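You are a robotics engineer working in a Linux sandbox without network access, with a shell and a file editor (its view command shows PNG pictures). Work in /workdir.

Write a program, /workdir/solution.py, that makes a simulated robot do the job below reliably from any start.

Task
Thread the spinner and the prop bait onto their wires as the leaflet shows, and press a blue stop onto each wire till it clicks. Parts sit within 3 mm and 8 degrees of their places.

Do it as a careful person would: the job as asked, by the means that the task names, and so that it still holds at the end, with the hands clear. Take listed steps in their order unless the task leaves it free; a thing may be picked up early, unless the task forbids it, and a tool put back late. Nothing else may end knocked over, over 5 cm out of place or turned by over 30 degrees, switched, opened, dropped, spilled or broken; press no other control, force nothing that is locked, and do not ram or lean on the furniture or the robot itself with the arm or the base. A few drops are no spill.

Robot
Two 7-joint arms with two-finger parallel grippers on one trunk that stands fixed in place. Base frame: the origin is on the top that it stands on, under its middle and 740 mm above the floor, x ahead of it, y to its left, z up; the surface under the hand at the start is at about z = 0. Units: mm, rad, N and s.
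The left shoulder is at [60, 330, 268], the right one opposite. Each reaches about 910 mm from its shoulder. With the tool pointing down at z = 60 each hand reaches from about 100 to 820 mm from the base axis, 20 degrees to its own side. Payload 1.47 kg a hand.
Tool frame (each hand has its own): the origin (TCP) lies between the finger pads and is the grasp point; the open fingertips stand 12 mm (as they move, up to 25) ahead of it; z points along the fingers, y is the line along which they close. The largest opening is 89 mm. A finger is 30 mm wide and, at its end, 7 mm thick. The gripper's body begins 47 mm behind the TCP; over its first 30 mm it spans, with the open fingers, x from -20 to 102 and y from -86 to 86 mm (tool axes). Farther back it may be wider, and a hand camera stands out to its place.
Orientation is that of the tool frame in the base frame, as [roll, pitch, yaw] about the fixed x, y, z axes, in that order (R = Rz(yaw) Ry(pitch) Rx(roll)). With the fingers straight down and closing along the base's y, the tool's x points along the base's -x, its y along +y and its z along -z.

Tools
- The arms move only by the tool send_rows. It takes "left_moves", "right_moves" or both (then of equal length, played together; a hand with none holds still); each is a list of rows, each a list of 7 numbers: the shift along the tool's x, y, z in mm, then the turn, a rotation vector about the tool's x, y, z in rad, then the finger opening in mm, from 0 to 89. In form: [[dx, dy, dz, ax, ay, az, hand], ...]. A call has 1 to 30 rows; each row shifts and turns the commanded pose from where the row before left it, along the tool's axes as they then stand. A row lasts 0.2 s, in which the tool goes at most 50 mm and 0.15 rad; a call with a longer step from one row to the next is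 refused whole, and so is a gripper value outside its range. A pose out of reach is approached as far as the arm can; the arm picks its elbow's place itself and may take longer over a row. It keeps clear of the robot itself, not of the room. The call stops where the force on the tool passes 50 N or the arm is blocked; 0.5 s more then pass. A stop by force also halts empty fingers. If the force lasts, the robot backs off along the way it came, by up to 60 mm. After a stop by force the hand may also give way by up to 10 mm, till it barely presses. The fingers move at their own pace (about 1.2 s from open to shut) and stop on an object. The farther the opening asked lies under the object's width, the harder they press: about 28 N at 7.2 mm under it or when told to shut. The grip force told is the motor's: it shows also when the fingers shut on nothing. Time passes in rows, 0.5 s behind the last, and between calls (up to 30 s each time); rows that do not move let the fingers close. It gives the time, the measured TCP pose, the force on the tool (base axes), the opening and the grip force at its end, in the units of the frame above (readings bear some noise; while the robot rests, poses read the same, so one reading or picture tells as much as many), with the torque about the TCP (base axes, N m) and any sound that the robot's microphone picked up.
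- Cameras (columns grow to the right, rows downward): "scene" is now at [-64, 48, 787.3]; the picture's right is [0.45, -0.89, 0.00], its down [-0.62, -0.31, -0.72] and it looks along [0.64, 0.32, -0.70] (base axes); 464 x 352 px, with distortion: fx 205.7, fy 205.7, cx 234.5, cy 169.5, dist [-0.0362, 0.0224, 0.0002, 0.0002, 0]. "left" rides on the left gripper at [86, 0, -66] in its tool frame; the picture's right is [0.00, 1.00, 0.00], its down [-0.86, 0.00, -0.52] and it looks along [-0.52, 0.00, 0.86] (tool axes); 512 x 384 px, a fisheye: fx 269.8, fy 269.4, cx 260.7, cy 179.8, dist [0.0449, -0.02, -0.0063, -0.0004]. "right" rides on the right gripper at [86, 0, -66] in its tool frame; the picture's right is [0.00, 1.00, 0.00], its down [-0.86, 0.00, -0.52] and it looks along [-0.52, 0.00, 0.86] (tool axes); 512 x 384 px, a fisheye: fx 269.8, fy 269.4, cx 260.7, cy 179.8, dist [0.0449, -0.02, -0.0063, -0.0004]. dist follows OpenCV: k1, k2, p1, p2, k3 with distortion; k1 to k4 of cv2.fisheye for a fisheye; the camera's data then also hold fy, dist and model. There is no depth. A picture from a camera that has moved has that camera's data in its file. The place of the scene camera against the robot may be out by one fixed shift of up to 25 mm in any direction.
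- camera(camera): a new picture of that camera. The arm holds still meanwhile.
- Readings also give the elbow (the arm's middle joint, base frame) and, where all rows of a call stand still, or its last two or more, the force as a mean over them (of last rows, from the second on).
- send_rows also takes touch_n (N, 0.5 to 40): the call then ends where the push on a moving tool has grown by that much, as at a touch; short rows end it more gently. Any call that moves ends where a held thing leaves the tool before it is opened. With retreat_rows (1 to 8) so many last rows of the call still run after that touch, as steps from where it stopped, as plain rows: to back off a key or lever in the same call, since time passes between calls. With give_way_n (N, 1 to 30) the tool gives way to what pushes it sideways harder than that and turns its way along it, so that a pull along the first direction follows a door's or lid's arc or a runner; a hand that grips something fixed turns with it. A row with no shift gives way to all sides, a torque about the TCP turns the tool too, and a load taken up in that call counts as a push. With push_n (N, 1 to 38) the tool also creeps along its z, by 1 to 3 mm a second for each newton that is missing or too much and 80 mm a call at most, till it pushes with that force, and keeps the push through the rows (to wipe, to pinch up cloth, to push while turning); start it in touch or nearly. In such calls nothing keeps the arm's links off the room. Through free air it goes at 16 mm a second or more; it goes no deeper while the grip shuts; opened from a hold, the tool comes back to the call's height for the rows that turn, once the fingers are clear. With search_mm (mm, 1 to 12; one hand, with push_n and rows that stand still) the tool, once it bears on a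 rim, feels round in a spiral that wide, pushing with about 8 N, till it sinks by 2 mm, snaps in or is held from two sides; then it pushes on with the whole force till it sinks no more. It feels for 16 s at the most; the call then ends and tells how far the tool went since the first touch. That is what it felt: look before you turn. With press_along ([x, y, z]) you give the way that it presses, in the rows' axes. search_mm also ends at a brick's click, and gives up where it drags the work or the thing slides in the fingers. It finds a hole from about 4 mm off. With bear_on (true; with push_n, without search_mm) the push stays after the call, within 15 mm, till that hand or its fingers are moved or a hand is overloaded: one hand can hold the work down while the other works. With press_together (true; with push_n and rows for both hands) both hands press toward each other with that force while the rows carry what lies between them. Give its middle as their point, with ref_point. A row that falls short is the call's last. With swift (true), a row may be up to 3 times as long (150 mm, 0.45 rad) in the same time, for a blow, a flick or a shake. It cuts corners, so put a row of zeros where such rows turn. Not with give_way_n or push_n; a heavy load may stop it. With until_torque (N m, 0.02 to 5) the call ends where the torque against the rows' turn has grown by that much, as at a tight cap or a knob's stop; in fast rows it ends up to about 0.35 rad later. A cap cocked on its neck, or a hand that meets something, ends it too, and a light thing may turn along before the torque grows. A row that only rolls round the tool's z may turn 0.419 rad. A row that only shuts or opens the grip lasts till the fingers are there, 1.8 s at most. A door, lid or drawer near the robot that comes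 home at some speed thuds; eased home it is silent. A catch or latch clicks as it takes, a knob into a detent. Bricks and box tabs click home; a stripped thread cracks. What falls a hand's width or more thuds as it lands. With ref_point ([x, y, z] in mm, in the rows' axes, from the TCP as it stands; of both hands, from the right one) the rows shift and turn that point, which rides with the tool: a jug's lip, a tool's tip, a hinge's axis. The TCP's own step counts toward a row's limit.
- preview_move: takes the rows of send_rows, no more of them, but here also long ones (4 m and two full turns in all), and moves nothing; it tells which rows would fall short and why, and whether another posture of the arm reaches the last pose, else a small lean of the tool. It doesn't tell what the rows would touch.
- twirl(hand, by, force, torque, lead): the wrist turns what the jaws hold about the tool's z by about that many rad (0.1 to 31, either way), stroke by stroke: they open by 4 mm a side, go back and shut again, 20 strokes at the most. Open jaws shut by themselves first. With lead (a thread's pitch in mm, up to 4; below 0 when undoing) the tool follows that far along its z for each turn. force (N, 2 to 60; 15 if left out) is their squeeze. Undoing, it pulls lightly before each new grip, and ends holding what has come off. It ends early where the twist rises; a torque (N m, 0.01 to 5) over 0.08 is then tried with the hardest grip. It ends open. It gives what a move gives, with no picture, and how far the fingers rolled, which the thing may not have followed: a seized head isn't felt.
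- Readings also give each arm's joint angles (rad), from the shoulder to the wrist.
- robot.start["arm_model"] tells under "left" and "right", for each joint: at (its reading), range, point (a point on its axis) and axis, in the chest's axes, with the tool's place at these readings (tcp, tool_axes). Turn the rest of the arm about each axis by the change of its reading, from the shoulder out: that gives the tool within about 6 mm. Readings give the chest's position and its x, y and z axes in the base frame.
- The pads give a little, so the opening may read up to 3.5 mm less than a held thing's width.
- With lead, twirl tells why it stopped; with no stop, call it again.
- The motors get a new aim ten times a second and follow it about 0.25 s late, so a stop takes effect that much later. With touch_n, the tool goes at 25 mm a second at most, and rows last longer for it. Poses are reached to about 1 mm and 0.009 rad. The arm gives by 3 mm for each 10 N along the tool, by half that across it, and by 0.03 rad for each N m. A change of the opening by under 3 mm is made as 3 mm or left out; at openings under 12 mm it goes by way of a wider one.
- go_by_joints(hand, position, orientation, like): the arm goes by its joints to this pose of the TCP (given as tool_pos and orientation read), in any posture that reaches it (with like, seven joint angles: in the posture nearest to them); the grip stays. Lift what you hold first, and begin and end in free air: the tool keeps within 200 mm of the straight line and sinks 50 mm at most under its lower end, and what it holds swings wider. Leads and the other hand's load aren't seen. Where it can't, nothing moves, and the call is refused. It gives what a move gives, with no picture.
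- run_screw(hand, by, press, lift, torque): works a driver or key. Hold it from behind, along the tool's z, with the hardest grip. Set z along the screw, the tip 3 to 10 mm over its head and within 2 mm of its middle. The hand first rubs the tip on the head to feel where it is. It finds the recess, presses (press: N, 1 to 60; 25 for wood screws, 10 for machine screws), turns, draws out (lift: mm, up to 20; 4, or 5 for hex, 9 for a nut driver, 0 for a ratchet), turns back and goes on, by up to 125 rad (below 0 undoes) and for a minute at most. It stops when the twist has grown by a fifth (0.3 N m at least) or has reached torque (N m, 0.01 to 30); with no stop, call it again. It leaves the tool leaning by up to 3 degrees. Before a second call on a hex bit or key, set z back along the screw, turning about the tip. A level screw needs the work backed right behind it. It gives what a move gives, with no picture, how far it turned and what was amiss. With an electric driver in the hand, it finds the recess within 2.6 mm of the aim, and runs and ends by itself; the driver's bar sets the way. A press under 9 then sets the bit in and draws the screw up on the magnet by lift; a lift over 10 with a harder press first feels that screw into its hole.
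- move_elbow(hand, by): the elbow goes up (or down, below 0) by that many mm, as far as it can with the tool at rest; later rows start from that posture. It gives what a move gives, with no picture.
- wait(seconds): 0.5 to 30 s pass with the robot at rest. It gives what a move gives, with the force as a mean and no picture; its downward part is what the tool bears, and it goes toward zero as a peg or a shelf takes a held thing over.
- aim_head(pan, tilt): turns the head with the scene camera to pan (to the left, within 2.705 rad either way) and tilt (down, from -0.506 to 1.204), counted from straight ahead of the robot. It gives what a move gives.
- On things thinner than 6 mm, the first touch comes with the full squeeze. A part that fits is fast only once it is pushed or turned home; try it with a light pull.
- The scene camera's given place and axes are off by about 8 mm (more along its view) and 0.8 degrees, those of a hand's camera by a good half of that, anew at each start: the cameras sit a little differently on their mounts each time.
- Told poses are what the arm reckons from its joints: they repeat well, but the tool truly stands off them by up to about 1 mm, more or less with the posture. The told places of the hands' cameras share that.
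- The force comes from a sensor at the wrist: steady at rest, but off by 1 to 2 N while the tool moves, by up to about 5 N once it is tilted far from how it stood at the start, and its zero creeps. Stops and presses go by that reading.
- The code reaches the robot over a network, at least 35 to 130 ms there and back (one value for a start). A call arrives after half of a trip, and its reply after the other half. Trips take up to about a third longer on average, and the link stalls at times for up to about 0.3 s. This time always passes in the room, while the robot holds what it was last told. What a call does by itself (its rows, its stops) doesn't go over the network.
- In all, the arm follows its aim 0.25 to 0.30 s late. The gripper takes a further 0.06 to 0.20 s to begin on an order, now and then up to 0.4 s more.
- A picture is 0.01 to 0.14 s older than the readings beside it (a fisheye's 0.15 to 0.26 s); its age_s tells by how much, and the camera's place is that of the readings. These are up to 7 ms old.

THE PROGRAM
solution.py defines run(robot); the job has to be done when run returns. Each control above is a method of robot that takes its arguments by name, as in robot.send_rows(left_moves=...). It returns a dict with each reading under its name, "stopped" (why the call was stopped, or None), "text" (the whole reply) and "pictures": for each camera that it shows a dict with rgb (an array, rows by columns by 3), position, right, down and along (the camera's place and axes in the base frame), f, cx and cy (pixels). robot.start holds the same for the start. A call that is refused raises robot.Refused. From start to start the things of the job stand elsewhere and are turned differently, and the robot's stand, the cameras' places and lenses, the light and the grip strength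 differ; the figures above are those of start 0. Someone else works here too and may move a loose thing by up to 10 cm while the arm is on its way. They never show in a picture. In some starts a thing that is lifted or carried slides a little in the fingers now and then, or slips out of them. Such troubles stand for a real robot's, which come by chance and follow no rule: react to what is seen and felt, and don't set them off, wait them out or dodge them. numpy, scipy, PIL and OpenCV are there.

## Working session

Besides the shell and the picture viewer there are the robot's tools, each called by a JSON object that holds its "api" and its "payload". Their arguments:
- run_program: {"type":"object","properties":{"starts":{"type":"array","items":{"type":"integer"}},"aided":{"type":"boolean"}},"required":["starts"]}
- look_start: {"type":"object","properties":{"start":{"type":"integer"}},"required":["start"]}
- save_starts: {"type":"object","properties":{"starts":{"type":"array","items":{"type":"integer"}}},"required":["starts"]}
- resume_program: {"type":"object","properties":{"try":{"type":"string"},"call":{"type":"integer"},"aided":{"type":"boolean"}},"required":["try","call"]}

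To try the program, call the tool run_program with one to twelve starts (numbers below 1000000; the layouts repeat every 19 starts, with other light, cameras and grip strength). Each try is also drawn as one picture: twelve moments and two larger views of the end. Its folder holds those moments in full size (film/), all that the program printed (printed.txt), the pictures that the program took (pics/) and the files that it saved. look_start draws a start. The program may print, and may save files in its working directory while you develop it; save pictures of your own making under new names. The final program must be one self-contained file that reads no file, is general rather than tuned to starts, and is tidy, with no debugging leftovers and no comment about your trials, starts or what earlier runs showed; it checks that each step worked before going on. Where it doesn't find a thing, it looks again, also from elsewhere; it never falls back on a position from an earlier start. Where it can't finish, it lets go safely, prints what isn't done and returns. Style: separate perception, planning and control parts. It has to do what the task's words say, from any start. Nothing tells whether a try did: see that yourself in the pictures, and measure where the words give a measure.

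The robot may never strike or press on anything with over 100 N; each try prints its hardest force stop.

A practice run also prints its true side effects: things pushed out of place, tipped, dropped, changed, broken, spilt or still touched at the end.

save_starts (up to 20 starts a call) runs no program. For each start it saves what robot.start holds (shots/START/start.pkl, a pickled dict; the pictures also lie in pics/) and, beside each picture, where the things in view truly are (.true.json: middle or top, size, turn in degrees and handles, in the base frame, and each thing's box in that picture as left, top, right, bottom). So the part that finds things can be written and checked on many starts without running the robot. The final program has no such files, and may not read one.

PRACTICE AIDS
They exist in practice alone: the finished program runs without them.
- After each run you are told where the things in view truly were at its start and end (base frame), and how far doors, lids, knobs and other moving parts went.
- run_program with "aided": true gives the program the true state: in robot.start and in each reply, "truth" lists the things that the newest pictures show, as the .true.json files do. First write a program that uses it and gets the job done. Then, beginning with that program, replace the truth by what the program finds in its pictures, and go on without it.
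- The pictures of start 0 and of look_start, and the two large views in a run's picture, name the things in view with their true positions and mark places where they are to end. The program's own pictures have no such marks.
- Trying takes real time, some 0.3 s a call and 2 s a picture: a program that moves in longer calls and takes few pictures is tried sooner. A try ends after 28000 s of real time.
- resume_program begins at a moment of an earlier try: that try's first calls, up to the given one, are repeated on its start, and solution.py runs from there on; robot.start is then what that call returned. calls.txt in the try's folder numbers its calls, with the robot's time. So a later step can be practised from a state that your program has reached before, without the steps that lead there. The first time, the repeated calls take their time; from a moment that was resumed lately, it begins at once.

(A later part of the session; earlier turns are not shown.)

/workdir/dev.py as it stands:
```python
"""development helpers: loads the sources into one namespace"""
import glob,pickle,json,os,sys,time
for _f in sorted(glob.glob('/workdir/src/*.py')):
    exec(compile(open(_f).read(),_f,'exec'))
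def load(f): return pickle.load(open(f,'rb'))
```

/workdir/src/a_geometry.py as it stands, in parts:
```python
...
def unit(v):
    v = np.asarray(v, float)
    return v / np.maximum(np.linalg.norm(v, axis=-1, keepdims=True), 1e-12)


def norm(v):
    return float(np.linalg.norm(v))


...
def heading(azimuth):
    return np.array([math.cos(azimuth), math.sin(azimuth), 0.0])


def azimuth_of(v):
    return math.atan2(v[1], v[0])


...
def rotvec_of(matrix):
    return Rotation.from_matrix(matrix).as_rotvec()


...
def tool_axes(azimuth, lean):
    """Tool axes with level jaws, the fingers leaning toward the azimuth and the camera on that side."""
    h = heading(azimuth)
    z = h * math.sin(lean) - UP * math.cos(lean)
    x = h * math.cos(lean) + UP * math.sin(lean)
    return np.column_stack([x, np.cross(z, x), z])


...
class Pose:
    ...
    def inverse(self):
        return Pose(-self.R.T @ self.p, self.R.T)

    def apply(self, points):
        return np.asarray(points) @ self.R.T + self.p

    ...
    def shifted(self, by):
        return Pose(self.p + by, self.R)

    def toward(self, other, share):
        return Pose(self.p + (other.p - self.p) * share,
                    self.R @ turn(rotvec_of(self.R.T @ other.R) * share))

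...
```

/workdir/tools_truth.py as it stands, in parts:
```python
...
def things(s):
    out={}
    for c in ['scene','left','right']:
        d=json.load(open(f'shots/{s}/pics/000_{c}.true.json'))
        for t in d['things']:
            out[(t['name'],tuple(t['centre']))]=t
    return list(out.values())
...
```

```bash
cd /workdir; cat > src/b_camera.py <<'E'


@dataclass(frozen=True)
class Lens:
    """OpenCV's fisheye model."""
    focal: np.ndarray
    centre: np.ndarray
    dist: np.ndarray

    def _radius(self, theta):
        t2 = theta * theta
        k = self.dist
        return theta * (1 + t2 * (k[0] + t2 * (k[1] + t2 * (k[2] + t2 * k[3]))))

    def project(self, points):
        off_axis = np.maximum(np.hypot(points[..., 0], points[..., 1]), 1e-9)
        theta = np.arctan2(off_axis, points[..., 2])
        radius = self._radius(np.minimum(theta, 1.25)) + 3 * np.maximum(theta - 1.25, 0)
        return points[..., :2] * (radius / off_axis)[..., None] * self.focal + self.centre

    def rays(self, pixels):
        xy = (np.asarray(pixels, float) - self.centre) / self.focal
        radius = np.maximum(np.linalg.norm(xy, axis=-1), 1e-9)
        theta = np.linspace(0, 1.25, 800)
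        theta = np.interp(radius, self._radius(theta), theta)
        return np.concatenate([xy * (np.sin(theta) / radius)[..., None], np.cos(theta)[..., None]], -1)
E
cat > src/k_kinematics.py <<'E'


class Kinematics:
    """One arm's chain, worked on many postures at once."""

    def __init__(self, model, chest):
        self.at = np.array(model["at"])
        self.low, self.high = np.array(model["range"]).T
        self.points = chest.apply(model["point"])
        self.axes = unit(np.array(model["axis"]) @ chest.R.T)
        axes = Rotation.from_matrix(np.array(model["tool_axes"]).T).as_matrix()
        self.tool = chest @ Pose(np.array(model["tcp"]), axes)
        self.shoulder = self.points[0]
        self._skew = np.array([np.cross(np.eye(3), a) for a in self.axes])

    def chain(self, q):
        """Joint points (n, 7, 3), joint axes (n, 7, 3), tool places (n, 3) and tool axes (n, 3, 3)."""
        change = np.atleast_2d(q) - self.at
        R, t = np.tile(np.eye(3), (len(change), 1, 1)), np.zeros((len(change), 3))
        points, axes = [], []
        for i, K in enumerate(self._skew):
            points.append(R @ self.points[i] + t)
            axes.append(R @ self.axes[i])
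            a = change[:, i, None, None]
            R = R @ (np.eye(3) + np.sin(a) * K + (1 - np.cos(a)) * (K @ K))
            t = points[-1] - R @ self.points[i]
        return np.stack(points, 1), np.stack(axes, 1), R @ self.tool.p + t, R @ self.tool.R

    def pose(self, q):
        _, _, p, R = self.chain(q)
        return Pose(p[0], R[0])

    def jacobian(self, points, axes, p):
        return np.concatenate([np.cross(axes, p[:, None] - points) / 300, axes], 2).transpose(0, 2, 1)

    def solve(self, p, R, q, rounds=40, margin=0.06):
        """Postures near q for the tool poses (p, R), and which of them get there."""
        q = np.array(np.atleast_2d(q), float)
        p, R = np.broadcast_to(p, (len(q), 3)), np.broadcast_to(R, (len(q), 3, 3))
        done = np.zeros(len(q), bool)
        for _ in range(rounds):
            live = np.flatnonzero(~done)
            if not len(live):
                break
            points, axes, tool_p, tool_R = self.chain(q[live])
            error = np.hstack([(p[live] - tool_p) / 300, rotvec_of(R[live] @ tool_R.transpose(0, 2, 1))])
            size = np.linalg.norm(error, axis=1)
            done[live] = size < 1e-3
            J = self.jacobian(points, axes, tool_p)
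            damping = (1e-4 + 0.05 * size * size)[:, None, None] * np.eye(6)
            step = (J.transpose(0, 2, 1) @ np.linalg.solve(J @ J.transpose(0, 2, 1) + damping, error[..., None]))[..., 0]
            step *= np.minimum(1, 0.5 / np.maximum(np.abs(step).max(1), 1e-9))[:, None]
            q[live] = np.clip(q[live] + step, self.low + margin, self.high - margin)
        return q, done

    def dexterity(self, q):
        """The Jacobian's least singular value: near 0 the arm cannot move some way."""
        points, axes, p, _ = self.chain(q)
        return np.linalg.svd(self.jacobian(points, axes, p), compute_uv=False)[:, -1]
E
cat > tmp/t4.py <<'E'
exec(open('/workdir/dev.py').read())
np.set_printoptions(precision=2,suppress=True,linewidth=200,sign=' ',floatmode='fixed')
d=load('shots/2/start.pkl')
K=Kinematics(d['arm_model']['left'],Pose(np.array(d['chest position']),np.array(d['chest axes']).T))
for q,p in [([0.717,-0.356,-0.969,2.677,0.564,-0.105,-0.92],[520.4,470,200.1]),([-3.042, -1.484, 1.92, 0.646, 1.358, 1.016, 2.848],[850.4,517,61.3]),([0.674, -0.204, -0.496, 2.829, -1.834, 0.183, 1.946],[389.5,219.9,74.5])]:
    print(K.pose(q).p-p,K.dexterity(q))
pts,ax,p,R=K.chain(np.zeros(7)); print(pts[0],ax[0],p,R)
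# reach map
t=time.time()
for lean in [0,15,30,45,55]:
    row=[]
    for r in [220,260,300,350,400,500,600,700,750,780,800,820,840,860,880]:
        q,ok=K.solve(np.array([60+r,330,25.]),tool_axes(0,math.radians(lean)),[[0,0.3,0,2,0,0.8,0]],rounds=100)
        row.append(f'{r}:'+(f'{K.dexterity(q)[0]:.2f}/q4={q[0,3]:.1f}/q6={q[0,5]:.1f}' if ok[0] else '-'))
    print(lean,*row)
print(time.time()-t)
E
python3 tmp/t4.py
```

```text
[-0.19  0.32 -0.08] [ 0.14]
[ 0.16  0.23 -0.48] [ 0.11]
[-0.48 -0.81  0.01] [ 0.11]
[[  60.07  329.89  268.00]
 [  60.07  329.89  268.00]
 [  60.14  329.87  561.07]
 [ 112.60  329.90  561.06]
 [  35.16  329.94  903.61]
 [  35.16  329.94  903.61]
 [ -40.76  329.94 1000.59]] [[ 0.00  0.00 -1.00]
 [ 0.00  1.00  0.00]
 [-0.00  0.00 -1.00]
 [ 0.00  1.00 -0.00]
 [-0.00 -0.00 -1.00]
 [ 0.00  1.00 -0.00]
 [ 0.00 -0.00 -1.00]] [[ -40.72  329.87 1150.39]] [[[-1.00 -0.00 -0.00]
  [ 0.00 -1.00  0.00]
  [-0.00  0.00  1.00]]]
0 220:- 260:0.28/q4=3.0/q6=0.4 300:0.25/q4=2.9/q6=0.4 350:0.27/q4=2.7/q6=0.4 400:0.30/q4=2.5/q6=0.5 500:0.41/q4=2.1/q6=0.6 600:0.35/q4=1.7/q6=0.8 700:0.18/q4=1.0/q6=1.1 750:- 780:- 800:- 820:- 840:- 860:- 880:-
15 220:- 260:- 300:0.06/q4=3.1/q6=-0.1 350:0.03/q4=2.9/q6=-0.0 400:0.09/q4=2.7/q6=0.0 500:0.22/q4=2.4/q6=0.2 600:0.34/q4=2.0/q6=0.3 700:0.32/q4=1.4/q6=0.6 750:0.22/q4=1.1/q6=0.7 780:0.09/q4=0.7/q6=0.9 800:- 820:- 840:- 860:- 880:-
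30 220:- 260:- 300:- 350:0.20/q4=3.0/q6=-0.6 400:0.19/q4=2.9/q6=-0.5 500:0.18/q4=2.5/q6=-0.3 600:0.23/q4=2.2/q6=-0.1 700:0.31/q4=1.7/q6=0.1 750:0.35/q4=1.4/q6=0.2 780:0.29/q4=1.2/q6=0.3 800:0.24/q4=1.1/q6=0.4 820:0.16/q4=0.8/q6=0.5 840:- 860:- 880:-
45 220:- 260:- 300:- 350:0.25/q4=3.0/q6=-1.2 400:0.31/q4=2.9/q6=-1.1 500:0.31/q4=2.6/q6=-0.8 600:0.28/q4=2.3/q6=-0.6 700:0.27/q4=1.8/q6=-0.3 750:0.28/q4=1.6/q6=-0.2 780:0.28/q4=1.4/q6=-0.1 800:0.29/q4=1.3/q6=-0.1 820:0.30/q4=1.1/q6=0.0 840:0.23/q4=1.0/q6=0.1 860:0.11/q4=0.7/q6=0.3 880:-
55 220:- 260:- 300:- 350:- 400:0.32/q4=2.9/q6=-1.4 500:0.37/q4=2.6/q6=-1.1 600:0.35/q4=2.3/q6=-0.9 700:0.31/q4=1.9/q6=-0.6 750:0.29/q4=1.6/q6=-0.5 780:0.27/q4=1.5/q6=-0.4 800:0.26/q4=1.3/q6=-0.3 820:0.26/q4=1.2/q6=-0.3 840:0.25/q4=1.0/q6=-0.2 860:0.18/q4=0.8/q6=-0.1 880:-
0.795722484588623
```

```bash
cd /workdir; cat > src/c_hand.py <<'E'

# ======================================================================================
# Models of the hand and of the things
# ======================================================================================

CAMERA_PLACE = np.array([86.5, 0.0, -66.8])
CAMERA_PITCH = 0.544
PAD_HALF_WIDTH = 15.0


def tip_reach(opening):
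    """How far the fingertips stand ahead of the TCP: they ride on 55 mm links."""
    return math.sqrt(55.0 ** 2 - (opening / 2 - 9.6) ** 2) - 30.0


def finger_boxes(opening):
    """Both fingers with their links, as (low corner, high corner) in the tool frame."""
    y, tip = opening / 2, tip_reach(opening)
    side = [((-15, y, tip - 14), (15, y + 7.5, tip)),
            ((-15, y, tip - 40), (15, y + 15, tip - 14)),
            ((-13, y, tip - 58), (13, y + 30, tip - 40)),
            ((-13, 0, -75), (13, min(y + 53, 86), tip - 58))]
    mirrored = [((lo[0], -hi[1], lo[2]), (hi[0], -lo[1], hi[2])) for lo, hi in side]
    return np.array(side + mirrored, float)


PALM_BOXES = np.array([((-22, -56, -77), (22, 56, -47)),
                       ((-38, -56, -185), (40, 56, -77)),
                       ((-58, -24, -119), (-30, 24, -78)),
                       ((40, -8, -125), (80, 8, -85)),
                       ((70, -18, -102), (112, 18, -62))], float)


def box_corners(boxes):
    pick = np.array(list(itertools.product((0, 1), repeat=3)))
    return boxes[:, pick, np.arange(3)]


def box_distance(points, boxes):
    """Each point's signed distance from the nearest box."""
    out = np.abs(points[..., None, :] - boxes.mean(1)) - (boxes[:, 1] - boxes[:, 0]) / 2
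    return (np.linalg.norm(np.maximum(out, 0), axis=-1) + np.minimum(out.max(-1), 0)).min(-1)
E
cat > src/l_space.py <<'E'


def segment_distance(points, a, b):
    """Distances (n, m) of m points from n segments."""
    ab = (b - a)[:, None]
    ap = points[None] - a[:, None]
    along = np.clip((ap * ab).sum(-1) / np.maximum((ab * ab).sum(-1), 1e-9), 0, 1)
    return np.linalg.norm(ap - along[..., None] * ab, axis=-1)


class Space:
    """What stands on the bench, as points on its surfaces, and the room that is left for the arm."""

    PALM_MARGIN = 4.0

    def __init__(self, kinematics, points):
        self.kinematics = kinematics
        self.points = points
        self.tree = cKDTree(points)
        self.coarse = self._thinned(points, 5.0)
        self.tall = self._thinned(points[points[:, 2] > 45], 12.0)

    @staticmethod
    def _thinned(points, cell):
        points = points[np.argsort(-points[:, 2])]
        return points[np.unique(np.floor(points / cell), axis=0, return_index=True)[1]]

    def finger_room(self, tool, opening):
        near = self.points[self.tree.query_ball_point(tool.apply([0, 0, -10]), 45 + opening / 2 + 20)]
        if not len(near):
            return 20.0
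        return float(min(20.0, box_distance(tool.local(near), finger_boxes(opening)).min()))

    def palm_room(self, tool, opening):
        boxes = np.concatenate([PALM_BOXES, finger_boxes(opening)[[3, 7]]])
        room = tool.apply(box_corners(boxes).reshape(-1, 3))[:, 2].min()
        local = tool.local(self.coarse)
        near = local[(np.abs(local - [25, 0, -110]) < [110, 110, 105]).all(1)]
        if len(near):
            room = min(room, box_distance(near, boxes).min())
        return float(min(20.0, room - self.PALM_MARGIN))

    def hand_room(self, tool, opening):
        return min(self.finger_room(tool, opening), self.palm_room(tool, opening))

    def arm_room(self, q):
        """For each posture, how far the links from the shoulder to the flange stay from everything."""
        points, axes, p, R = self.kinematics.chain(q)
        shoulder, elbow, wrist = points[:, 1], points[:, 3], points[:, 5]
        forearm = wrist + axes[:, 4] * 260
        head, flange = p - 255 * R[:, :, 2], p - 195 * R[:, :, 2]
        across = 28 * axes[:, 5]
        links = [(shoulder, elbow, 75), (elbow, forearm, 62), (forearm, wrist + axes[:, 4] * 90, 56),
                 (forearm, wrist, 46), (wrist - across, wrist + across, 47),
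                 (wrist, head, 46), (wrist, flange, 43), (head, flange, 42)]
        room = np.full(len(p), np.inf)
        for a, b, radius in links:
            room = np.minimum(room, np.minimum(a[:, 2], b[:, 2]) - radius - 20)
            if len(self.tall) and min(a[:, 2].min(), b[:, 2].min()) < self.tall[:, 2].max() + radius + 40:
                room = np.minimum(room, segment_distance(self.tall, a, b).min(1) - radius)
        return np.minimum(room, 40.0)
E
cat > datalib.py <<'E'
exec(open('/workdir/dev.py').read())
np.set_printoptions(precision=2,suppress=True,linewidth=200)
def truth_of(start):
    import tools_truth
    cwd=os.getcwd(); os.chdir('/workdir'); t=tools_truth.things(start); os.chdir(cwd); return t
def truth_cloud(th):
    pts=[]
    for t in th:
        c=np.array(t['centre'])
        if t['name']=='wire holder':
            for s in (-50,50): pts+= [c*[1,1,0]+heading(math.radians(t['yaw']))*s+UP*z for z in range(0,181,4)]
        elif t['name']=='blue t-shirt': pts+=[c*[1,1,0]+[a,b,100] for a in range(-90,91,20) for b in range(-80,81,20)]
        elif 'board' not in t['name'] and t['name']!='leaflet':
            pts+=[c*[1,1,0]+[a,b,t['foot_top_z'][1]] for a in (-10,0,10) for b in (-10,0,10)]
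    U,V=heading(math.pi/4),heading(3*math.pi/4)
    pts+=[U*u+V*(-325-z*0.52)+UP*z for u in range(420,920,15) for z in range(0,270,15)]
    pts+=[U*u+V*v+UP*65 for u in range(1020,1100,15) for v in range(-320,0,15)]
    return np.array(pts,float)
def seeds(K,p):
    az=azimuth_of(p-K.shoulder); out=[]
    for sw in (-1.0,-0.5,0,0.5,1.0):
        for q5,q6,q7 in ((0,0.5,0),(0,-0.6,0),(1.5,0.8,-1.5),(-1.5,0.8,1.5),(0,0.8,2.5),(0,0.8,-2.5),(1.5,0.8,1.5),(-1.5,0.8,-1.5)):
            out.append([-az+sw,0.3,-sw,2.0,q5,q6,q7])
    return np.array(out)
class Rig:
    def __init__(s,robot):
        s.r=robot; s.last=robot.start; d=robot.start
        s.K=Kinematics(d['arm_model']['left'],Pose(np.array(d['chest position']),np.array(d['chest axes']).T))
        s.aim={h:s.pose(h) for h in ('left','right')}; s.op={'left':89.,'right':89.}; s.log=[]
    def pose(s,h='left'): return Pose(np.array(s.last[h+'_tool_pos']),Rotation.from_euler('xyz',s.last[h+'_orientation']).as_matrix())
    @property
    def q(s): return np.array(s.last['left_joint angles'])
    @property
    def F(s): return np.array(s.last['left_force'])
    def line(s,goal,h='left',step=40,op=None,still=0,**kw):
        if op is not None: s.op[h]=float(op)
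        a=s.aim[h]; d,an=a.gap(goal); n=int(max(1,math.ceil(d/step),math.ceil(an/0.13)))
        rows=[];prev=a
        for i in range(1,n+1):
            c=a.toward(goal,i/n); rel=prev.inverse()@c; rows.append([float(x) for x in [*rel.p,*rotvec_of(rel.R),s.op[h]]]); prev=c
        rows+=[[0,0,0,0,0,0,s.op[h]]]*still
        for i in range(0,len(rows),30):
            s.last=s.r.send_rows(**{h+'_moves':rows[i:i+30]},**kw)
            if s.last['stopped']: print('STOP',s.last['stopped'][:100]); break
        s.aim[h]=goal
        if s.last['stopped'] or s.pose(h).gap(goal)[0]>2.5:
            print('resync',s.pose(h).p-goal.p); s.aim[h]=Pose(s.pose(h).p,goal.R if s.pose(h).gap(goal)[1]<0.015 else s.pose(h).R)
        return s.last['stopped']
    def by(s,d,**kw): return s.line(s.aim['left'].shifted(np.array(d,float)),**kw)
    def grip(s,op): return s.by([0,0,0],op=op)
    def posture(s,goal,space=None,also=()):
        q,ok=s.K.solve(goal.p,goal.R,np.vstack([s.q,seeds(s.K,goal.p)]),rounds=50,margin=0.25)
        q=q[ok]
        if not len(q): return None,1e9
        pts=s.K.chain(q)[0]
        cost=0.3*np.abs(q-s.q).sum(1)+(560-pts[:,3,2])/100+20*np.maximum(0,0.2-s.K.dexterity(q))+3*np.maximum(0,q[:,3]-2.7)
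        for g in also:
            q2,ok=s.K.solve(g.p,g.R,q,margin=0.1); cost+=1e3*~ok+np.abs(q2-q).sum(1)*0.5+20*np.maximum(0,0.2-s.K.dexterity(q2))
            if space: cost+=1e3*(space.arm_room(q2)<12)
        if space: cost+=1e3*(space.arm_room(q)<12)
        i=np.argmin(cost); return q[i],cost[i]
    def jump(s,goal,q):
        try: s.last=s.r.go_by_joints(hand='left',position=[float(x) for x in goal.p],orientation=[float(x) for x in Rotation.from_matrix(goal.R).as_euler('xyz')],like=[float(x) for x in q])
        except s.r.Refused as e:
            print('refused',e); return False
        s.aim['left']=goal
        print('jump',goal.p,'want',q,'got',s.q,s.last['stopped'],s.last['time'])
        return True
    def shot(s,tag,c='left'):
        r=s.r.camera(camera=c); e=dict(tag=tag,pic=r['pictures'][c],truth=r.get('truth'),reading={k:v for k,v in s.last.items() if k not in('pictures','truth')})
        s.log.append(e); return e
    def save(s): pickle.dump(s.log,open('log.pkl','wb'))
E
cat > solution.py <<'E'
exec(open('/workdir/datalib.py').read())
def which(robot):
    for s in range(19):
        a=[t for t in truth_of(s) if t['name']=='wire holder'][0]
        b=[t for t in robot.start['truth'] if t['name']=='wire holder']
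        if b and norm(np.array(a['centre'])-b[0]['centre'])<3 and abs(a['yaw']-b[0]['yaw'])<2: return s
def run(robot):
    t0=time.time()
    r=Rig(robot); K=r.K
    print('layout',which(robot))
    r.line(Pose(np.array([330,-200,350.]),r.pose('right').R),'right')
    r.line(r.pose().shifted(UP*(330-r.pose().p[2])))
    th={}
    def note(e):
        for t in e['truth']: th[(t['name'],tuple(t['centre']))]=t
    first=True
    for x,y,az in [(560,520,20),(720,600,25),(830,480,15),(720,360,5),(570,330,0),(560,170,-15),(420,170,-45),(400,360,-45)]:
        R=tool_axes(math.radians(az),CAMERA_PITCH); g=Pose(np.array([x,y,340.])-R@CAMERA_PLACE,R)
        if first:
            q,c=r.posture(g); r.jump(g.shifted(UP*40),q); r.line(g)
            for op in (89,55,25):
                r.grip(op); note(r.shot(('cal',op)))
            r.grip(0); first=False
        else:
            q,c=r.posture(g); r.jump(g,q)
        note(r.shot(('survey',)))
    print('survey done',time.time()-t0)
    th=list(th.values()); sp=Space(K,truth_cloud(th))
    h=[t for t in th if t['name']=='wire holder'][0]
    for s in (-50,50):
        w=np.array(h['centre'])*[1,1,0]+heading(math.radians(h['yaw']))*s+UP*176
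        R=tool_axes(0,math.radians(46)); g=Pose(w+UP*150-R@CAMERA_PLACE,R)
        q,c=r.posture(g); r.jump(g.shifted(UP*45),q)
        r.grip(14)
        for d in [(-45,35,0),(-45,-35,0),(0,0,0)]:
            r.line(g.shifted(np.array(d)-UP*8)); r.shot(('wire',s))
        r.line(g.shifted(UP*45))
    r.grip(36)
    for t in th:
        if not any(k in t['name'] for k in ('bead','stop','head','skirt','body','weight','blade','propeller')): continue
        c=np.array(t['centre']); best=(1e9,)
        rad=azimuth_of(c-K.shoulder)
        for da in (0,0.4,-0.4,0.8,-0.8,1.3,-1.3,1.9,-1.9,2.5,-2.5):
            R=tool_axes(rad+da,math.radians(46)); top=c*[1,1,0]+UP*t['foot_top_z'][1]
            g=Pose(top+UP*155-R@CAMERA_PLACE,R); g2=g.shifted(UP*15-heading(rad+da)*45+R[:,1]*0); hi=Pose(g.p*[1,1,0]+UP*260,R)
            if min(sp.hand_room(x,36) for x in (g,g2,g.toward(hi,0.3),g.toward(hi,0.6)))<8: continue
            q,cost=r.posture(hi,sp,(g,g2))
            if cost+abs(da)<best[0]: best=(cost+abs(da),q,g,g2,hi)
            if best[0]<3+abs(da): break
        if best[0]>900: print('no look',t['name'],c); continue
        _,q,g,g2,hi=best
        if not r.jump(hi,q): continue
        r.line(g2); r.shot(('near',t['name'],t['centre']))
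        r.line(g); r.shot(('top',t['name'],t['centre'])); print(t['name'],r.q)
        r.line(hi)
    r.save(); print('done',time.time()-t0)
E
```

```text
(no output)
```

{"api": "run_program", "payload": {"starts": [6,7,12,15], "aided": true}}

```text
start 6: the program crashed; ended at 0 s after 0 calls; force stops 0; side effects: none; picture: runs/008_start6/film.png
truly, at the start (base frame, mm): wire holder middle [607.0, 323.0, 88.0], turned -13.0 degrees; lure skirt middle [811.0, 375.0, 21.0], turned 62.0 degrees; bullet weight middle [653.0, 563.0, 26.0], turned -174.0 degrees; red bead middle [431.0, 317.0, 7.0], turned -160.0 degrees; spinner blade middle [520.0, 527.0, 6.0], turned 130.0 degrees; white bead middle [296.0, 228.0, 7.0], turned 52.0 degrees; lure propeller middle [417.0, 233.0, 26.0], turned -133.0 degrees; white bead middle [830.0, 502.0, 7.0], turned -95.0 degrees; striped lure body middle [527.0, 258.0, 11.0], turned -43.0 degrees; red bead middle [735.0, 531.0, 19.0], turned 63.0 degrees; lure head middle [599.0, 614.0, 13.0], turned -43.0 degrees; lure propeller middle [463.0, 189.0, 26.0], turned -133.0 degrees; wire stop middle [536.0, 241.0, 7.0], turned -21.0 degrees; wire stop middle [463.0, 460.0, 7.0], turned -117.0 degrees; blue t-shirt middle [241.0, 24.0, 30.0], its own corners (two of the hem, then the upper outer ends) [[345.0, 79.0, 3.0], [204.0, 67.0, 2.0], [205.0, 47.0, 14.0], [321.0, -2.0, 1.0]], the middle of its top edge [176.0, -1.0, 5.0], 19% lying open; lure parts board middle [441.0, 210.0, 14.0], turned -133.0 degrees
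truly, at the end (base frame, mm): wire holder middle [607.0, 323.0, 88.0], turned -13.0 degrees; lure skirt middle [811.0, 375.0, 21.0], turned 62.0 degrees; bullet weight middle [653.0, 563.0, 26.0], turned -174.0 degrees; red bead middle [431.0, 317.0, 7.0], turned -160.0 degrees; spinner blade middle [520.0, 527.0, 6.0], turned 130.0 degrees; white bead middle [296.0, 228.0, 7.0], turned 52.0 degrees; lure propeller middle [417.0, 233.0, 26.0], turned -133.0 degrees; white bead middle [830.0, 502.0, 7.0], turned -95.0 degrees; striped lure body middle [527.0, 258.0, 11.0], turned -43.0 degrees; red bead middle [735.0, 531.0, 19.0], turned 63.0 degrees; lure head middle [599.0, 614.0, 13.0], turned -43.0 degrees; lure propeller middle [463.0, 189.0, 26.0], turned -133.0 degrees; wire stop middle [536.0, 241.0, 7.0], turned -21.0 degrees; wire stop middle [463.0, 460.0, 7.0], turned -117.0 degrees; blue t-shirt middle [241.0, 24.0, 30.0], its own corners (two of the hem, then the upper outer ends) [[345.0, 79.0, 3.0], [204.0, 67.0, 2.0], [205.0, 47.0, 14.0], [321.0, -2.0, 1.0]], the middle of its top edge [176.0, -1.0, 5.0], 19% lying open; lure parts board middle [441.0, 210.0, 14.0], turned -133.0 degrees
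Traceback (most recent call last):
  File "solution.py", line 10, in run
    print('layout',which(robot))
                   ~~~~~^^^^^^^
  File "solution.py", line 4, in which
    a=[t for t in truth_of(s) if t['name']=='wire holder'][0]
                  ~~~~~~~~^^^
  File "<string>", line 4, in truth_of
ModuleNotFoundError: No module named 'tools_truth'

start 7: the program crashed; ended at 0 s after 0 calls; force stops 0; side effects: none; picture: runs/008_start7/film.png
truly, at the start (base frame, mm): wire holder middle [644.0, 282.0, 88.0], turned -143.0 degrees; lure skirt middle [886.0, 525.0, 14.0], turned 127.0 degrees; bullet weight middle [673.0, 518.0, 26.0], turned 86.0 degrees; red bead middle [567.0, 358.0, 7.0], turned -68.0 degrees; spinner blade middle [620.0, 646.0, 6.0], turned 152.0 degrees; white bead middle [594.0, 437.0, 7.0], turned 144.0 degrees; lure propeller middle [382.0, 267.0, 26.0], turned -144.0 degrees; white bead middle [748.0, 650.0, 7.0], turned -2.0 degrees; striped lure body middle [505.0, 308.0, 24.0], turned -173.0 degrees; red bead middle [430.0, 458.0, 7.0], turned 166.0 degrees; lure head middle [749.0, 439.0, 25.0], turned -167.0 degrees; lure propeller middle [419.0, 216.0, 26.0], turned -144.0 degrees; wire stop middle [792.0, 491.0, 19.0], turned 33.0 degrees; wire stop middle [450.0, 363.0, 7.0], turned -172.0 degrees; blue t-shirt middle [241.0, 24.0, 30.0], its own corners (two of the hem, then the upper outer ends) [[345.0, 79.0, 3.0], [204.0, 67.0, 2.0], [205.0, 47.0, 14.0], [321.0, -2.0, 1.0]], the middle of its top edge [176.0, -1.0, 5.0], 19% lying open; lure parts board middle [402.0, 240.0, 14.0], turned -144.0 degrees
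truly, at the end (base frame, mm): wire holder middle [644.0, 282.0, 88.0], turned -143.0 degrees; lure skirt middle [886.0, 525.0, 14.0], turned 127.0 degrees; bullet weight middle [673.0, 518.0, 26.0], turned 86.0 degrees; red bead middle [567.0, 358.0, 7.0], turned -68.0 degrees; spinner blade middle [620.0, 646.0, 6.0], turned 152.0 degrees; white bead middle [594.0, 437.0, 7.0], turned 144.0 degrees; lure propeller middle [382.0, 267.0, 26.0], turned -144.0 degrees; white bead middle [748.0, 650.0, 7.0], turned -2.0 degrees; striped lure body middle [505.0, 308.0, 24.0], turned -173.0 degrees; red bead middle [430.0, 458.0, 7.0], turned 166.0 degrees; lure head middle [749.0, 439.0, 25.0], turned -167.0 degrees; lure propeller middle [419.0, 216.0, 26.0], turned -144.0 degrees; wire stop middle [792.0, 491.0, 19.0], turned 33.0 degrees; wire stop middle [450.0, 363.0, 7.0], turned -172.0 degrees; blue t-shirt middle [241.0, 24.0, 30.0], its own corners (two of the hem, then the upper outer ends) [[345.0, 79.0, 3.0], [204.0, 67.0, 2.0], [205.0, 47.0, 14.0], [321.0, -2.0, 1.0]], the middle of its top edge [176.0, -1.0, 5.0], 19% lying open; lure parts board middle [402.0, 240.0, 14.0], turned -144.0 degrees
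Traceback (most recent call last):
  File "solution.py", line 10, in run
    print('layout',which(robot))
                   ~~~~~^^^^^^^
  File "solution.py", line 4, in which
    a=[t for t in truth_of(s) if t['name']=='wire holder'][0]
                  ~~~~~~~~^^^
  File "<string>", line 4, in truth_of
ModuleNotFoundError: No module named 'tools_truth'

start 12: the program crashed; ended at 0 s after 0 calls; force stops 0; side effects: none; picture: runs/008_start12/film.png
truly, at the start (base frame, mm): wire holder middle [619.0, 322.0, 88.0], turned -135.0 degrees; lure skirt middle [559.0, 503.0, 21.0], turned 50.0 degrees; bullet weight middle [759.0, 583.0, 14.0], turned -58.0 degrees; red bead middle [528.0, 428.0, 7.0], turned 173.0 degrees; spinner blade middle [547.0, 354.0, 6.0], turned 54.0 degrees; white bead middle [395.0, 169.0, 19.0], turned -61.0 degrees; lure propeller middle [395.0, 272.0, 26.0], turned -146.0 degrees; white bead middle [867.0, 425.0, 7.0], turned 25.0 degrees; striped lure body middle [340.0, 319.0, 36.0], turned 59.0 degrees; red bead middle [494.0, 543.0, 7.0], turned -154.0 degrees; lure head middle [640.0, 217.0, 13.0], turned 175.0 degrees; lure propeller middle [429.0, 220.0, 26.0], turned -146.0 degrees; wire stop middle [751.0, 383.0, 19.0], turned -174.0 degrees; wire stop middle [327.0, 220.0, 6.0], turned -178.0 degrees; blue t-shirt middle [241.0, 24.0, 30.0], its own corners (two of the hem, then the upper outer ends) [[345.0, 79.0, 3.0], [204.0, 67.0, 2.0], [205.0, 47.0, 14.0], [321.0, -2.0, 1.0]], the middle of its top edge [176.0, -1.0, 5.0], 19% lying open; lure parts board middle [413.0, 245.0, 14.0], turned -146.0 degrees
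truly, at the end (base frame, mm): wire holder middle [619.0, 322.0, 88.0], turned -135.0 degrees; lure skirt middle [559.0, 503.0, 21.0], turned 50.0 degrees; bullet weight middle [759.0, 583.0, 14.0], turned -58.0 degrees; red bead middle [528.0, 428.0, 7.0], turned 173.0 degrees; spinner blade middle [547.0, 354.0, 6.0], turned 54.0 degrees; white bead middle [395.0, 169.0, 19.0], turned -61.0 degrees; lure propeller middle [395.0, 272.0, 26.0], turned -146.0 degrees; white bead middle [867.0, 425.0, 7.0], turned 25.0 degrees; striped lure body middle [340.0, 319.0, 36.0], turned 59.0 degrees; red bead middle [494.0, 543.0, 7.0], turned -154.0 degrees; lure head middle [640.0, 217.0, 13.0], turned 175.0 degrees; lure propeller middle [429.0, 220.0, 26.0], turned -146.0 degrees; wire stop middle [751.0, 383.0, 19.0], turned -174.0 degrees; wire stop middle [327.0, 220.0, 6.0], turned -178.0 degrees; blue t-shirt middle [241.0, 24.0, 30.0], its own corners (two of the hem, then the upper outer ends) [[345.0, 79.0, 3.0], [204.0, 67.0, 2.0], [205.0, 47.0, 14.0], [321.0, -2.0, 1.0]], the middle of its top edge [176.0, -1.0, 5.0], 19% lying open; lure parts board middle [413.0, 245.0, 14.0], turned -146.0 degrees
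Traceback (most recent call last):
  File "solution.py", line 10, in run
    print('layout',which(robot))
                   ~~~~~^^^^^^^
  File "solution.py", line 4, in which
    a=[t for t in truth_of(s) if t['name']=='wire holder'][0]
                  ~~~~~~~~^^^
  File "<string>", line 4, in truth_of
ModuleNotFoundError: No module named 'tools_truth'

start 15: the program crashed; ended at 0 s after 0 calls; force stops 0; side effects: none; picture: runs/008_start15/film.png
truly, at the start (base frame, mm): wire holder middle [641.0, 393.0, 88.0], turned 135.0 degrees; lure skirt middle [833.0, 400.0, 21.0], turned -67.0 degrees; bullet weight middle [547.0, 394.0, 14.0], turned -106.0 degrees; red bead middle [395.0, 147.0, 7.0], turned 102.0 degrees; spinner blade middle [521.0, 539.0, 6.0], turned 78.0 degrees; white bead middle [564.0, 356.0, 7.0], turned -99.0 degrees; lure propeller middle [443.0, 250.0, 26.0], turned -140.0 degrees; white bead middle [661.0, 283.0, 7.0], turned 11.0 degrees; striped lure body middle [537.0, 225.0, 36.0], turned -42.0 degrees; red bead middle [827.0, 555.0, 7.0], turned 97.0 degrees; lure head middle [867.0, 448.0, 13.0], turned -71.0 degrees; lure propeller middle [484.0, 202.0, 26.0], turned -140.0 degrees; wire stop middle [511.0, 336.0, 7.0], turned -153.0 degrees; wire stop middle [456.0, 397.0, 7.0], turned -22.0 degrees; lure parts board middle [464.0, 225.0, 14.0], turned -140.0 degrees; blue t-shirt middle [241.0, 24.0, 30.0], its own corners (two of the hem, then the upper outer ends) [[345.0, 79.0, 3.0], [204.0, 67.0, 2.0], [205.0, 47.0, 14.0], [321.0, -2.0, 1.0]], the middle of its top edge [176.0, -1.0, 5.0], 19% lying open
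truly, at the end (base frame, mm): wire holder middle [641.0, 393.0, 88.0], turned 135.0 degrees; lure skirt middle [833.0, 400.0, 21.0], turned -67.0 degrees; bullet weight middle [547.0, 394.0, 14.0], turned -106.0 degrees; red bead middle [395.0, 147.0, 7.0], turned 102.0 degrees; spinner blade middle [521.0, 539.0, 6.0], turned 78.0 degrees; white bead middle [564.0, 356.0, 7.0], turned -99.0 degrees; lure propeller middle [443.0, 250.0, 26.0], turned -140.0 degrees; white bead middle [661.0, 283.0, 7.0], turned 11.0 degrees; striped lure body middle [537.0, 225.0, 36.0], turned -42.0 degrees; red bead middle [827.0, 555.0, 7.0], turned 97.0 degrees; lure head middle [867.0, 448.0, 13.0], turned -71.0 degrees; lure propeller middle [484.0, 202.0, 26.0], turned -140.0 degrees; wire stop middle [511.0, 336.0, 7.0], turned -153.0 degrees; wire stop middle [456.0, 397.0, 7.0], turned -22.0 degrees; lure parts board middle [464.0, 225.0, 14.0], turned -140.0 degrees; blue t-shirt middle [241.0, 24.0, 30.0], its own corners (two of the hem, then the upper outer ends) [[345.0, 79.0, 3.0], [204.0, 67.0, 2.0], [205.0, 47.0, 14.0], [321.0, -2.0, 1.0]], the middle of its top edge [176.0, -1.0, 5.0], 19% lying open
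Traceback (most recent call last):
  File "solution.py", line 10, in run
    print('layout',which(robot))
                   ~~~~~^^^^^^^
  File "solution.py", line 4, in which
    a=[t for t in truth_of(s) if t['name']=='wire holder'][0]
                  ~~~~~~~~^^^
  File "<string>", line 4, in truth_of
ModuleNotFoundError: No module named 'tools_truth'
```

```bash
cd /workdir; sed -i "/print('layout',which(robot))/d" solution.py; sed -i "s#^exec(open('/workdir/dev.py').read())#exec(open('/workdir/dev.py').read()); sys.path.insert(0,'/workdir')#" datalib.py
```

```text
(no output)
```

{"api": "run_program", "payload": {"starts": [6,15], "aided": true}}

```text
start 6: the program ran to its end; ended at 126 s after 117 calls; force stops 0; side effects: none; picture: runs/009_start6/film.png
truly, at the start (base frame, mm): wire holder middle [607.0, 323.0, 88.0], turned -13.0 degrees; lure skirt middle [811.0, 375.0, 21.0], turned 62.0 degrees; bullet weight middle [653.0, 563.0, 26.0], turned -174.0 degrees; red bead middle [431.0, 317.0, 7.0], turned -160.0 degrees; spinner blade middle [520.0, 527.0, 6.0], turned 130.0 degrees; white bead middle [296.0, 228.0, 7.0], turned 52.0 degrees; lure propeller middle [417.0, 233.0, 26.0], turned -133.0 degrees; white bead middle [830.0, 502.0, 7.0], turned -95.0 degrees; striped lure body middle [527.0, 258.0, 11.0], turned -43.0 degrees; red bead middle [735.0, 531.0, 19.0], turned 63.0 degrees; lure head middle [599.0, 614.0, 13.0], turned -43.0 degrees; lure propeller middle [463.0, 189.0, 26.0], turned -133.0 degrees; wire stop middle [536.0, 241.0, 7.0], turned -21.0 degrees; wire stop middle [463.0, 460.0, 7.0], turned -117.0 degrees; blue t-shirt middle [241.0, 24.0, 30.0], its own corners (two of the hem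, then the upper outer ends) [[345.0, 79.0, 3.0], [204.0, 67.0, 2.0], [205.0, 47.0, 14.0], [321.0, -2.0, 1.0]], the middle of its top edge [176.0, -1.0, 5.0], 19% lying open; lure parts board middle [441.0, 210.0, 14.0], turned -133.0 degrees
truly, at the end (base frame, mm): wire holder middle [607.0, 323.0, 88.0], turned -13.0 degrees; lure skirt middle [811.0, 375.0, 21.0], turned 62.0 degrees; bullet weight middle [653.0, 563.0, 26.0], turned -174.0 degrees; red bead middle [431.0, 317.0, 7.0], turned -160.0 degrees; spinner blade middle [520.0, 527.0, 6.0], turned 130.0 degrees; white bead middle [296.0, 228.0, 7.0], turned 52.0 degrees; lure propeller middle [417.0, 233.0, 26.0], turned -133.0 degrees; white bead middle [830.0, 502.0, 7.0], turned -95.0 degrees; striped lure body middle [527.0, 258.0, 11.0], turned -43.0 degrees; red bead middle [735.0, 531.0, 19.0], turned 63.0 degrees; lure head middle [599.0, 614.0, 13.0], turned -43.0 degrees; lure propeller middle [463.0, 189.0, 26.0], turned -133.0 degrees; wire stop middle [536.0, 241.0, 7.0], turned -21.0 degrees; wire stop middle [463.0, 460.0, 7.0], turned -117.0 degrees; lure parts board middle [441.0, 210.0, 14.0], turned -133.0 degrees; lure parts board middle [714.0, 502.0, 21.0], turned -135.0 degrees
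ne 26.2
jump [643.68 311.75 262.37] want [-0.54  0.28  0.84  2.    1.9  -0.36 -1.88] got [-0.73  0.32  1.06  1.85  2.14 -0.5  -2.19] None 35.1
jump [799.65 379.02 260.  ] want [-0.68  0.62  0.71  1.6   0.01  0.32 -0.57] got [-0.67  0.62  0.7   1.59  0.03  0.33 -0.58] None 46.8
lure skirt [-0.61  0.92  0.62  1.66  0.01  0.   -0.71]
jump [640.97 563.31 260.  ] want [-1.61  0.41  1.25  2.12  0.01  0.17 -0.57] got [-1.61  0.41  1.25  2.12  0.02  0.16 -0.58] None 53.2
bullet weight [-1.22  0.73  0.81  2.17 -0.04 -0.23 -0.71]
jump [428.19 328.7  260.  ] want [-0.85 -0.32  0.35  2.38  0.88  1.44 -2.16] got [-0.79 -0.32  0.3   2.39  0.87  1.42 -2.16] None 60.7
red bead [-0.71  0.16  0.33  2.52  1.01  0.92 -2.54]
jump [508.89 531.64 260.  ] want [-0.94 -0.18  0.28  2.33  1.07  0.85 -1.75] got [-0.88 -0.17  0.22  2.33  1.06  0.84 -1.74] None 66.8
spinner blade [-0.8   0.25  0.21  2.36  1.51  0.61 -2.35]
jump [304.09 236.91 260.  ] want [-0.35 -0.3   0.2   2.34  0.53  1.77 -2.56] got [-0.34 -0.3   0.2   2.34  0.53  1.77 -2.56] None 73.2
white bead [-0.3   0.12  0.23  2.55  0.55  1.16 -2.77]
jump [416.94 245.04 260.  ] want [-0.4  -0.31  0.16  2.39  0.84  1.39 -2.13] got [-0.38 -0.3   0.14  2.39  0.83  1.39 -2.12] None 78.9
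lure propeller [-0.32  0.1   0.16  2.53  1.    0.97 -2.51]
jump [818.25 499.38 260.  ] want [-0.22  0.61 -0.    1.48  0.    0.25 -0.  ] got [-0.22  0.61  0.    1.47  0.02  0.26 -0.01] None 86.5
white bead [-0.23  0.95  0.01  1.5   0.02 -0.11 -0.02]
jump [515.1  259.84 260.  ] want [ 0.15 -0.42 -0.    2.75 -0.    0.01  0.  ] got [ 0.15 -0.42  0.    2.75 -0.    0.    0.  ] None 94.5
striped lure body [ 0.14  0.3   0.01  2.79  0.   -0.76  0.  ]
jump [723.46 527.57 260.  ] want [-0.29  0.33  0.    1.91 -0.    0.1   0.  ] got [-0.3   0.33  0.01  1.9   0.01  0.11 -0.02] None 100.5
red bead [-0.28  0.72 -0.01  1.93 -0.   -0.31  0.01]
jump [595.61 602.45 260.  ] want [-0.31  0.17  0.01  1.95 -1.    0.79  1.64] got [-0.27  0.17 -0.03  1.95 -0.99  0.79  1.64] None 107.9
lure head [-0.26  0.51 -0.08  1.98 -1.38  0.61  2.15]
jump [456.13 179.12 260.  ] want [ 0.67 -0.13  0.08  2.24 -0.82  1.29  2.06] got [ 0.66 -0.13  0.09  2.23 -0.82  1.3   2.05] None 114.5
lure propeller [ 0.62  0.23  0.08  2.35 -1.05  1.    2.46]
no look wire stop [536. 241.   7.]
jump [457.67 449.21 260.  ] want [ 0.31 -0.45 -0.26  2.55 -1.09  0.98  1.79] got [ 0.28 -0.45 -0.24  2.55 -1.08  0.97  1.78] None 120.2
wire stop [ 0.18  0.11 -0.24  2.6  -1.61  0.65  2.52]
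done 91.84140038490295

start 15: the program ran to its end; ended at 130 s after 123 calls; force stops 0; side effects: none; picture: runs/009_start15/film.png
truly, at the start (base frame, mm): wire holder middle [641.0, 393.0, 88.0], turned 135.0 degrees; lure skirt middle [833.0, 400.0, 21.0], turned -67.0 degrees; bullet weight middle [547.0, 394.0, 14.0], turned -106.0 degrees; red bead middle [395.0, 147.0, 7.0], turned 102.0 degrees; spinner blade middle [521.0, 539.0, 6.0], turned 78.0 degrees; white bead middle [564.0, 356.0, 7.0], turned -99.0 degrees; lure propeller middle [443.0, 250.0, 26.0], turned -140.0 degrees; white bead middle [661.0, 283.0, 7.0], turned 11.0 degrees; striped lure body middle [537.0, 225.0, 36.0], turned -42.0 degrees; red bead middle [827.0, 555.0, 7.0], turned 97.0 degrees; lure head middle [867.0, 448.0, 13.0], turned -71.0 degrees; lure propeller middle [484.0, 202.0, 26.0], turned -140.0 degrees; wire stop middle [511.0, 336.0, 7.0], turned -153.0 degrees; wire stop middle [456.0, 397.0, 7.0], turned -22.0 degrees; lure parts board middle [464.0, 225.0, 14.0], turned -140.0 degrees; blue t-shirt middle [241.0, 24.0, 30.0], its own corners (two of the hem, then the upper outer ends) [[345.0, 79.0, 3.0], [204.0, 67.0, 2.0], [205.0, 47.0, 14.0], [321.0, -2.0, 1.0]], the middle of its top edge [176.0, -1.0, 5.0], 19% lying open
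truly, at the end (base frame, mm): wire holder middle [641.0, 393.0, 88.0], turned 135.0 degrees; lure skirt middle [833.0, 400.0, 21.0], turned -67.0 degrees; bullet weight middle [547.0, 394.0, 14.0], turned -106.0 degrees; red bead middle [373.0, 200.0, 7.0], turned 103.0 degrees; spinner blade middle [521.0, 539.0, 6.0], turned 78.0 degrees; white bead middle [564.0, 356.0, 7.0], turned -99.0 degrees; lure propeller middle [443.0, 250.0, 26.0], turned -140.0 degrees; white bead middle [661.0, 283.0, 7.0], turned 11.0 degrees; striped lure body middle [537.0, 225.0, 36.0], turned -42.0 degrees; red bead middle [827.0, 555.0, 7.0], turned 97.0 degrees; lure head middle [867.0, 448.0, 13.0], turned -71.0 degrees; lure propeller middle [484.0, 202.0, 26.0], turned -140.0 degrees; wire stop middle [511.0, 336.0, 7.0], turned -153.0 degrees; wire stop middle [456.0, 397.0, 7.0], turned -22.0 degrees; lure parts board middle [464.0, 225.0, 14.0], turned -140.0 degrees; lure parts board middle [714.0, 502.0, 21.0], turned -135.0 degrees
1.54 403.67 260.  ] want [ 0.39  0.76 -0.82  1.37  1.34  0.78 -1.21] got [ 0.36  0.73 -0.76  1.37  1.29  0.76 -1.2 ] None 42.7
lure skirt [ 0.26  0.95 -0.56  1.39  1.63  0.59 -1.55]
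jump [537.56 401.47 260.  ] want [-0.23 -0.21 -0.14  2.37  1.    0.79 -1.71] got [-0.21 -0.21 -0.15  2.37  1.    0.79 -1.71] None 50.1
bullet weight [-0.17  0.23 -0.17  2.39  1.56  0.69 -2.37]
jump [391.78 158.6  260.  ] want [-0.07 -0.6   0.17  2.67  1.04  1.04 -1.77] got [-0.07 -0.6   0.17  2.67  1.04  1.03 -1.77] None 55.8
red bead [ 0.05  0.01  0.16  2.73  1.61  0.69 -2.55]
jump [509.8 543.4 260. ] want [-0.68 -0.15  0.02  2.31  1.03  0.81 -1.72] got [-0.64 -0.15 -0.03  2.31  1.02  0.81 -1.71] None 61.7
spinner blade [-0.59  0.26 -0.04  2.35  1.54  0.66 -2.34]
jump [552.69 360.11 260.  ] want [-0.36 -0.28  0.25  2.48  1.17  0.41 -1.42] got [-0.33 -0.28  0.23  2.48  1.15  0.4  -1.4 ] None 67.4
white bead [-0.31  0.25  0.21  2.38  2.23  0.35 -2.62]
jump [436.56 260.17 260.  ] want [-0.39 -0.57  0.2   2.64  1.06  1.03 -1.78] got [-0.35 -0.57  0.17  2.65  1.05  1.   -1.77] None 73.6
lure propeller [-0.23 -0.04  0.15  2.72  1.55  0.69 -2.46]
jump [651.97 275.05 260.  ] want [ 0.14  0.15  0.13  1.98 -1.02  0.81  1.66] got [ 0.09  0.15  0.19  1.97 -1.03  0.81  1.66] None 84.3
white bead [ 0.2   0.52  0.04  2.   -1.47  0.65  2.21]
jump [526.95 218.37 260.  ] want [ 0.31 -0.21  0.14  2.38 -1.    0.79  1.71] got [ 0.33 -0.21  0.13  2.38 -1.    0.79  1.71] None 91.6
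striped lure body [ 0.28  0.13  0.15  2.42 -1.47  0.68  2.26]
jump [815.45 551.61 260.  ] want [-0.49  0.66  0.25  1.4  -0.37  0.3   0.24] got [-0.49  0.67  0.26  1.4  -0.37  0.31  0.24] None 98.2
red bead [-0.34  1.    0.01  1.41 -0.41 -0.07  0.37]
jump [857.45 455.33 260.  ] want [-0.57  1.11  0.79  0.7  -0.05  0.96 -0.98] got [-0.57  1.12  0.81  0.69 -0.07  0.96 -0.97] None 105.4
lure head [-0.62  1.33  0.79  0.89 -0.05  0.64 -1.16]
jump [484.27 214.03 260.  ] want [-0.58 -0.09  0.46  2.18  0.87  1.32 -2.07] got [-0.57 -0.1   0.45  2.19  0.87  1.32 -2.07] None 112.6
lure propeller [-0.5   0.29  0.45  2.32  0.93  0.89 -2.38]
jump [502.5  344.52 260.  ] want [-0.67 -0.36  0.33  2.47  1.11  0.95 -1.79] got [-0.63 -0.34  0.29  2.47  1.1   0.95 -1.78] None 118.3
wire stop [-0.53  0.18  0.29  2.51  1.59  0.62 -2.48]
jump [446.29 404.11 260.  ] want [-0.79 -0.53  0.24  2.61  1.08  1.02 -1.79] got [-0.8  -0.54  0.25  2.62  1.09  1.02 -1.8 ] None 123.8
wire stop [-0.68  0.06  0.24  2.67  1.62  0.67 -2.54]
done 96.12884855270386
```

```bash
cd /workdir; cat > view.py <<'E'
exec(open('/workdir/dev.py').read())
def tile(ims,cols,sc=1.0,labels=None,out='/workdir/tmp/a.png',interp=cv2.INTER_CUBIC):
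    ims=[np.dstack([i]*3) if i.ndim==2 else i for i in ims]
    ims=[cv2.resize(np.ascontiguousarray(np.clip(i,0,255).astype(np.uint8)),None,fx=sc,fy=sc,interpolation=interp) if sc!=1 else np.clip(i,0,255).astype(np.uint8) for i in ims]
    h=max(i.shape[0] for i in ims);w=max(i.shape[1] for i in ims); rows=(len(ims)+cols-1)//cols
    M=np.zeros((rows*h,cols*w,3),np.uint8)
    for k,i in enumerate(ims):
        M[k//cols*h:k//cols*h+i.shape[0],k%cols*w:k%cols*w+i.shape[1]]=i
        if labels: cv2.putText(M,str(labels[k]),(k%cols*w+3,k//cols*h+13),0,0.42,(255,255,0),1)
    cv2.imwrite(out,M[...,::-1])
E
cat > tmp/t5.py <<'E'
exec(open('/workdir/view.py').read())
L=load('runs/009_start6/log.pkl')
tile([e['pic']['rgb'] for e in L if e['tag'][0]=='survey']+[e['pic']['rgb'] for e in L if e['tag'][0]=='wire'][:4],4)
E
python3 tmp/t5.py; sed -i "s/^        print('jump'/        if np.abs(q-s.q).max()>0.3 or s.last['stopped']: print('jump'/" datalib.py; sed -i "s/; print(t\['name'\],r.q)//" solution.py
```

```text
(no output)
```

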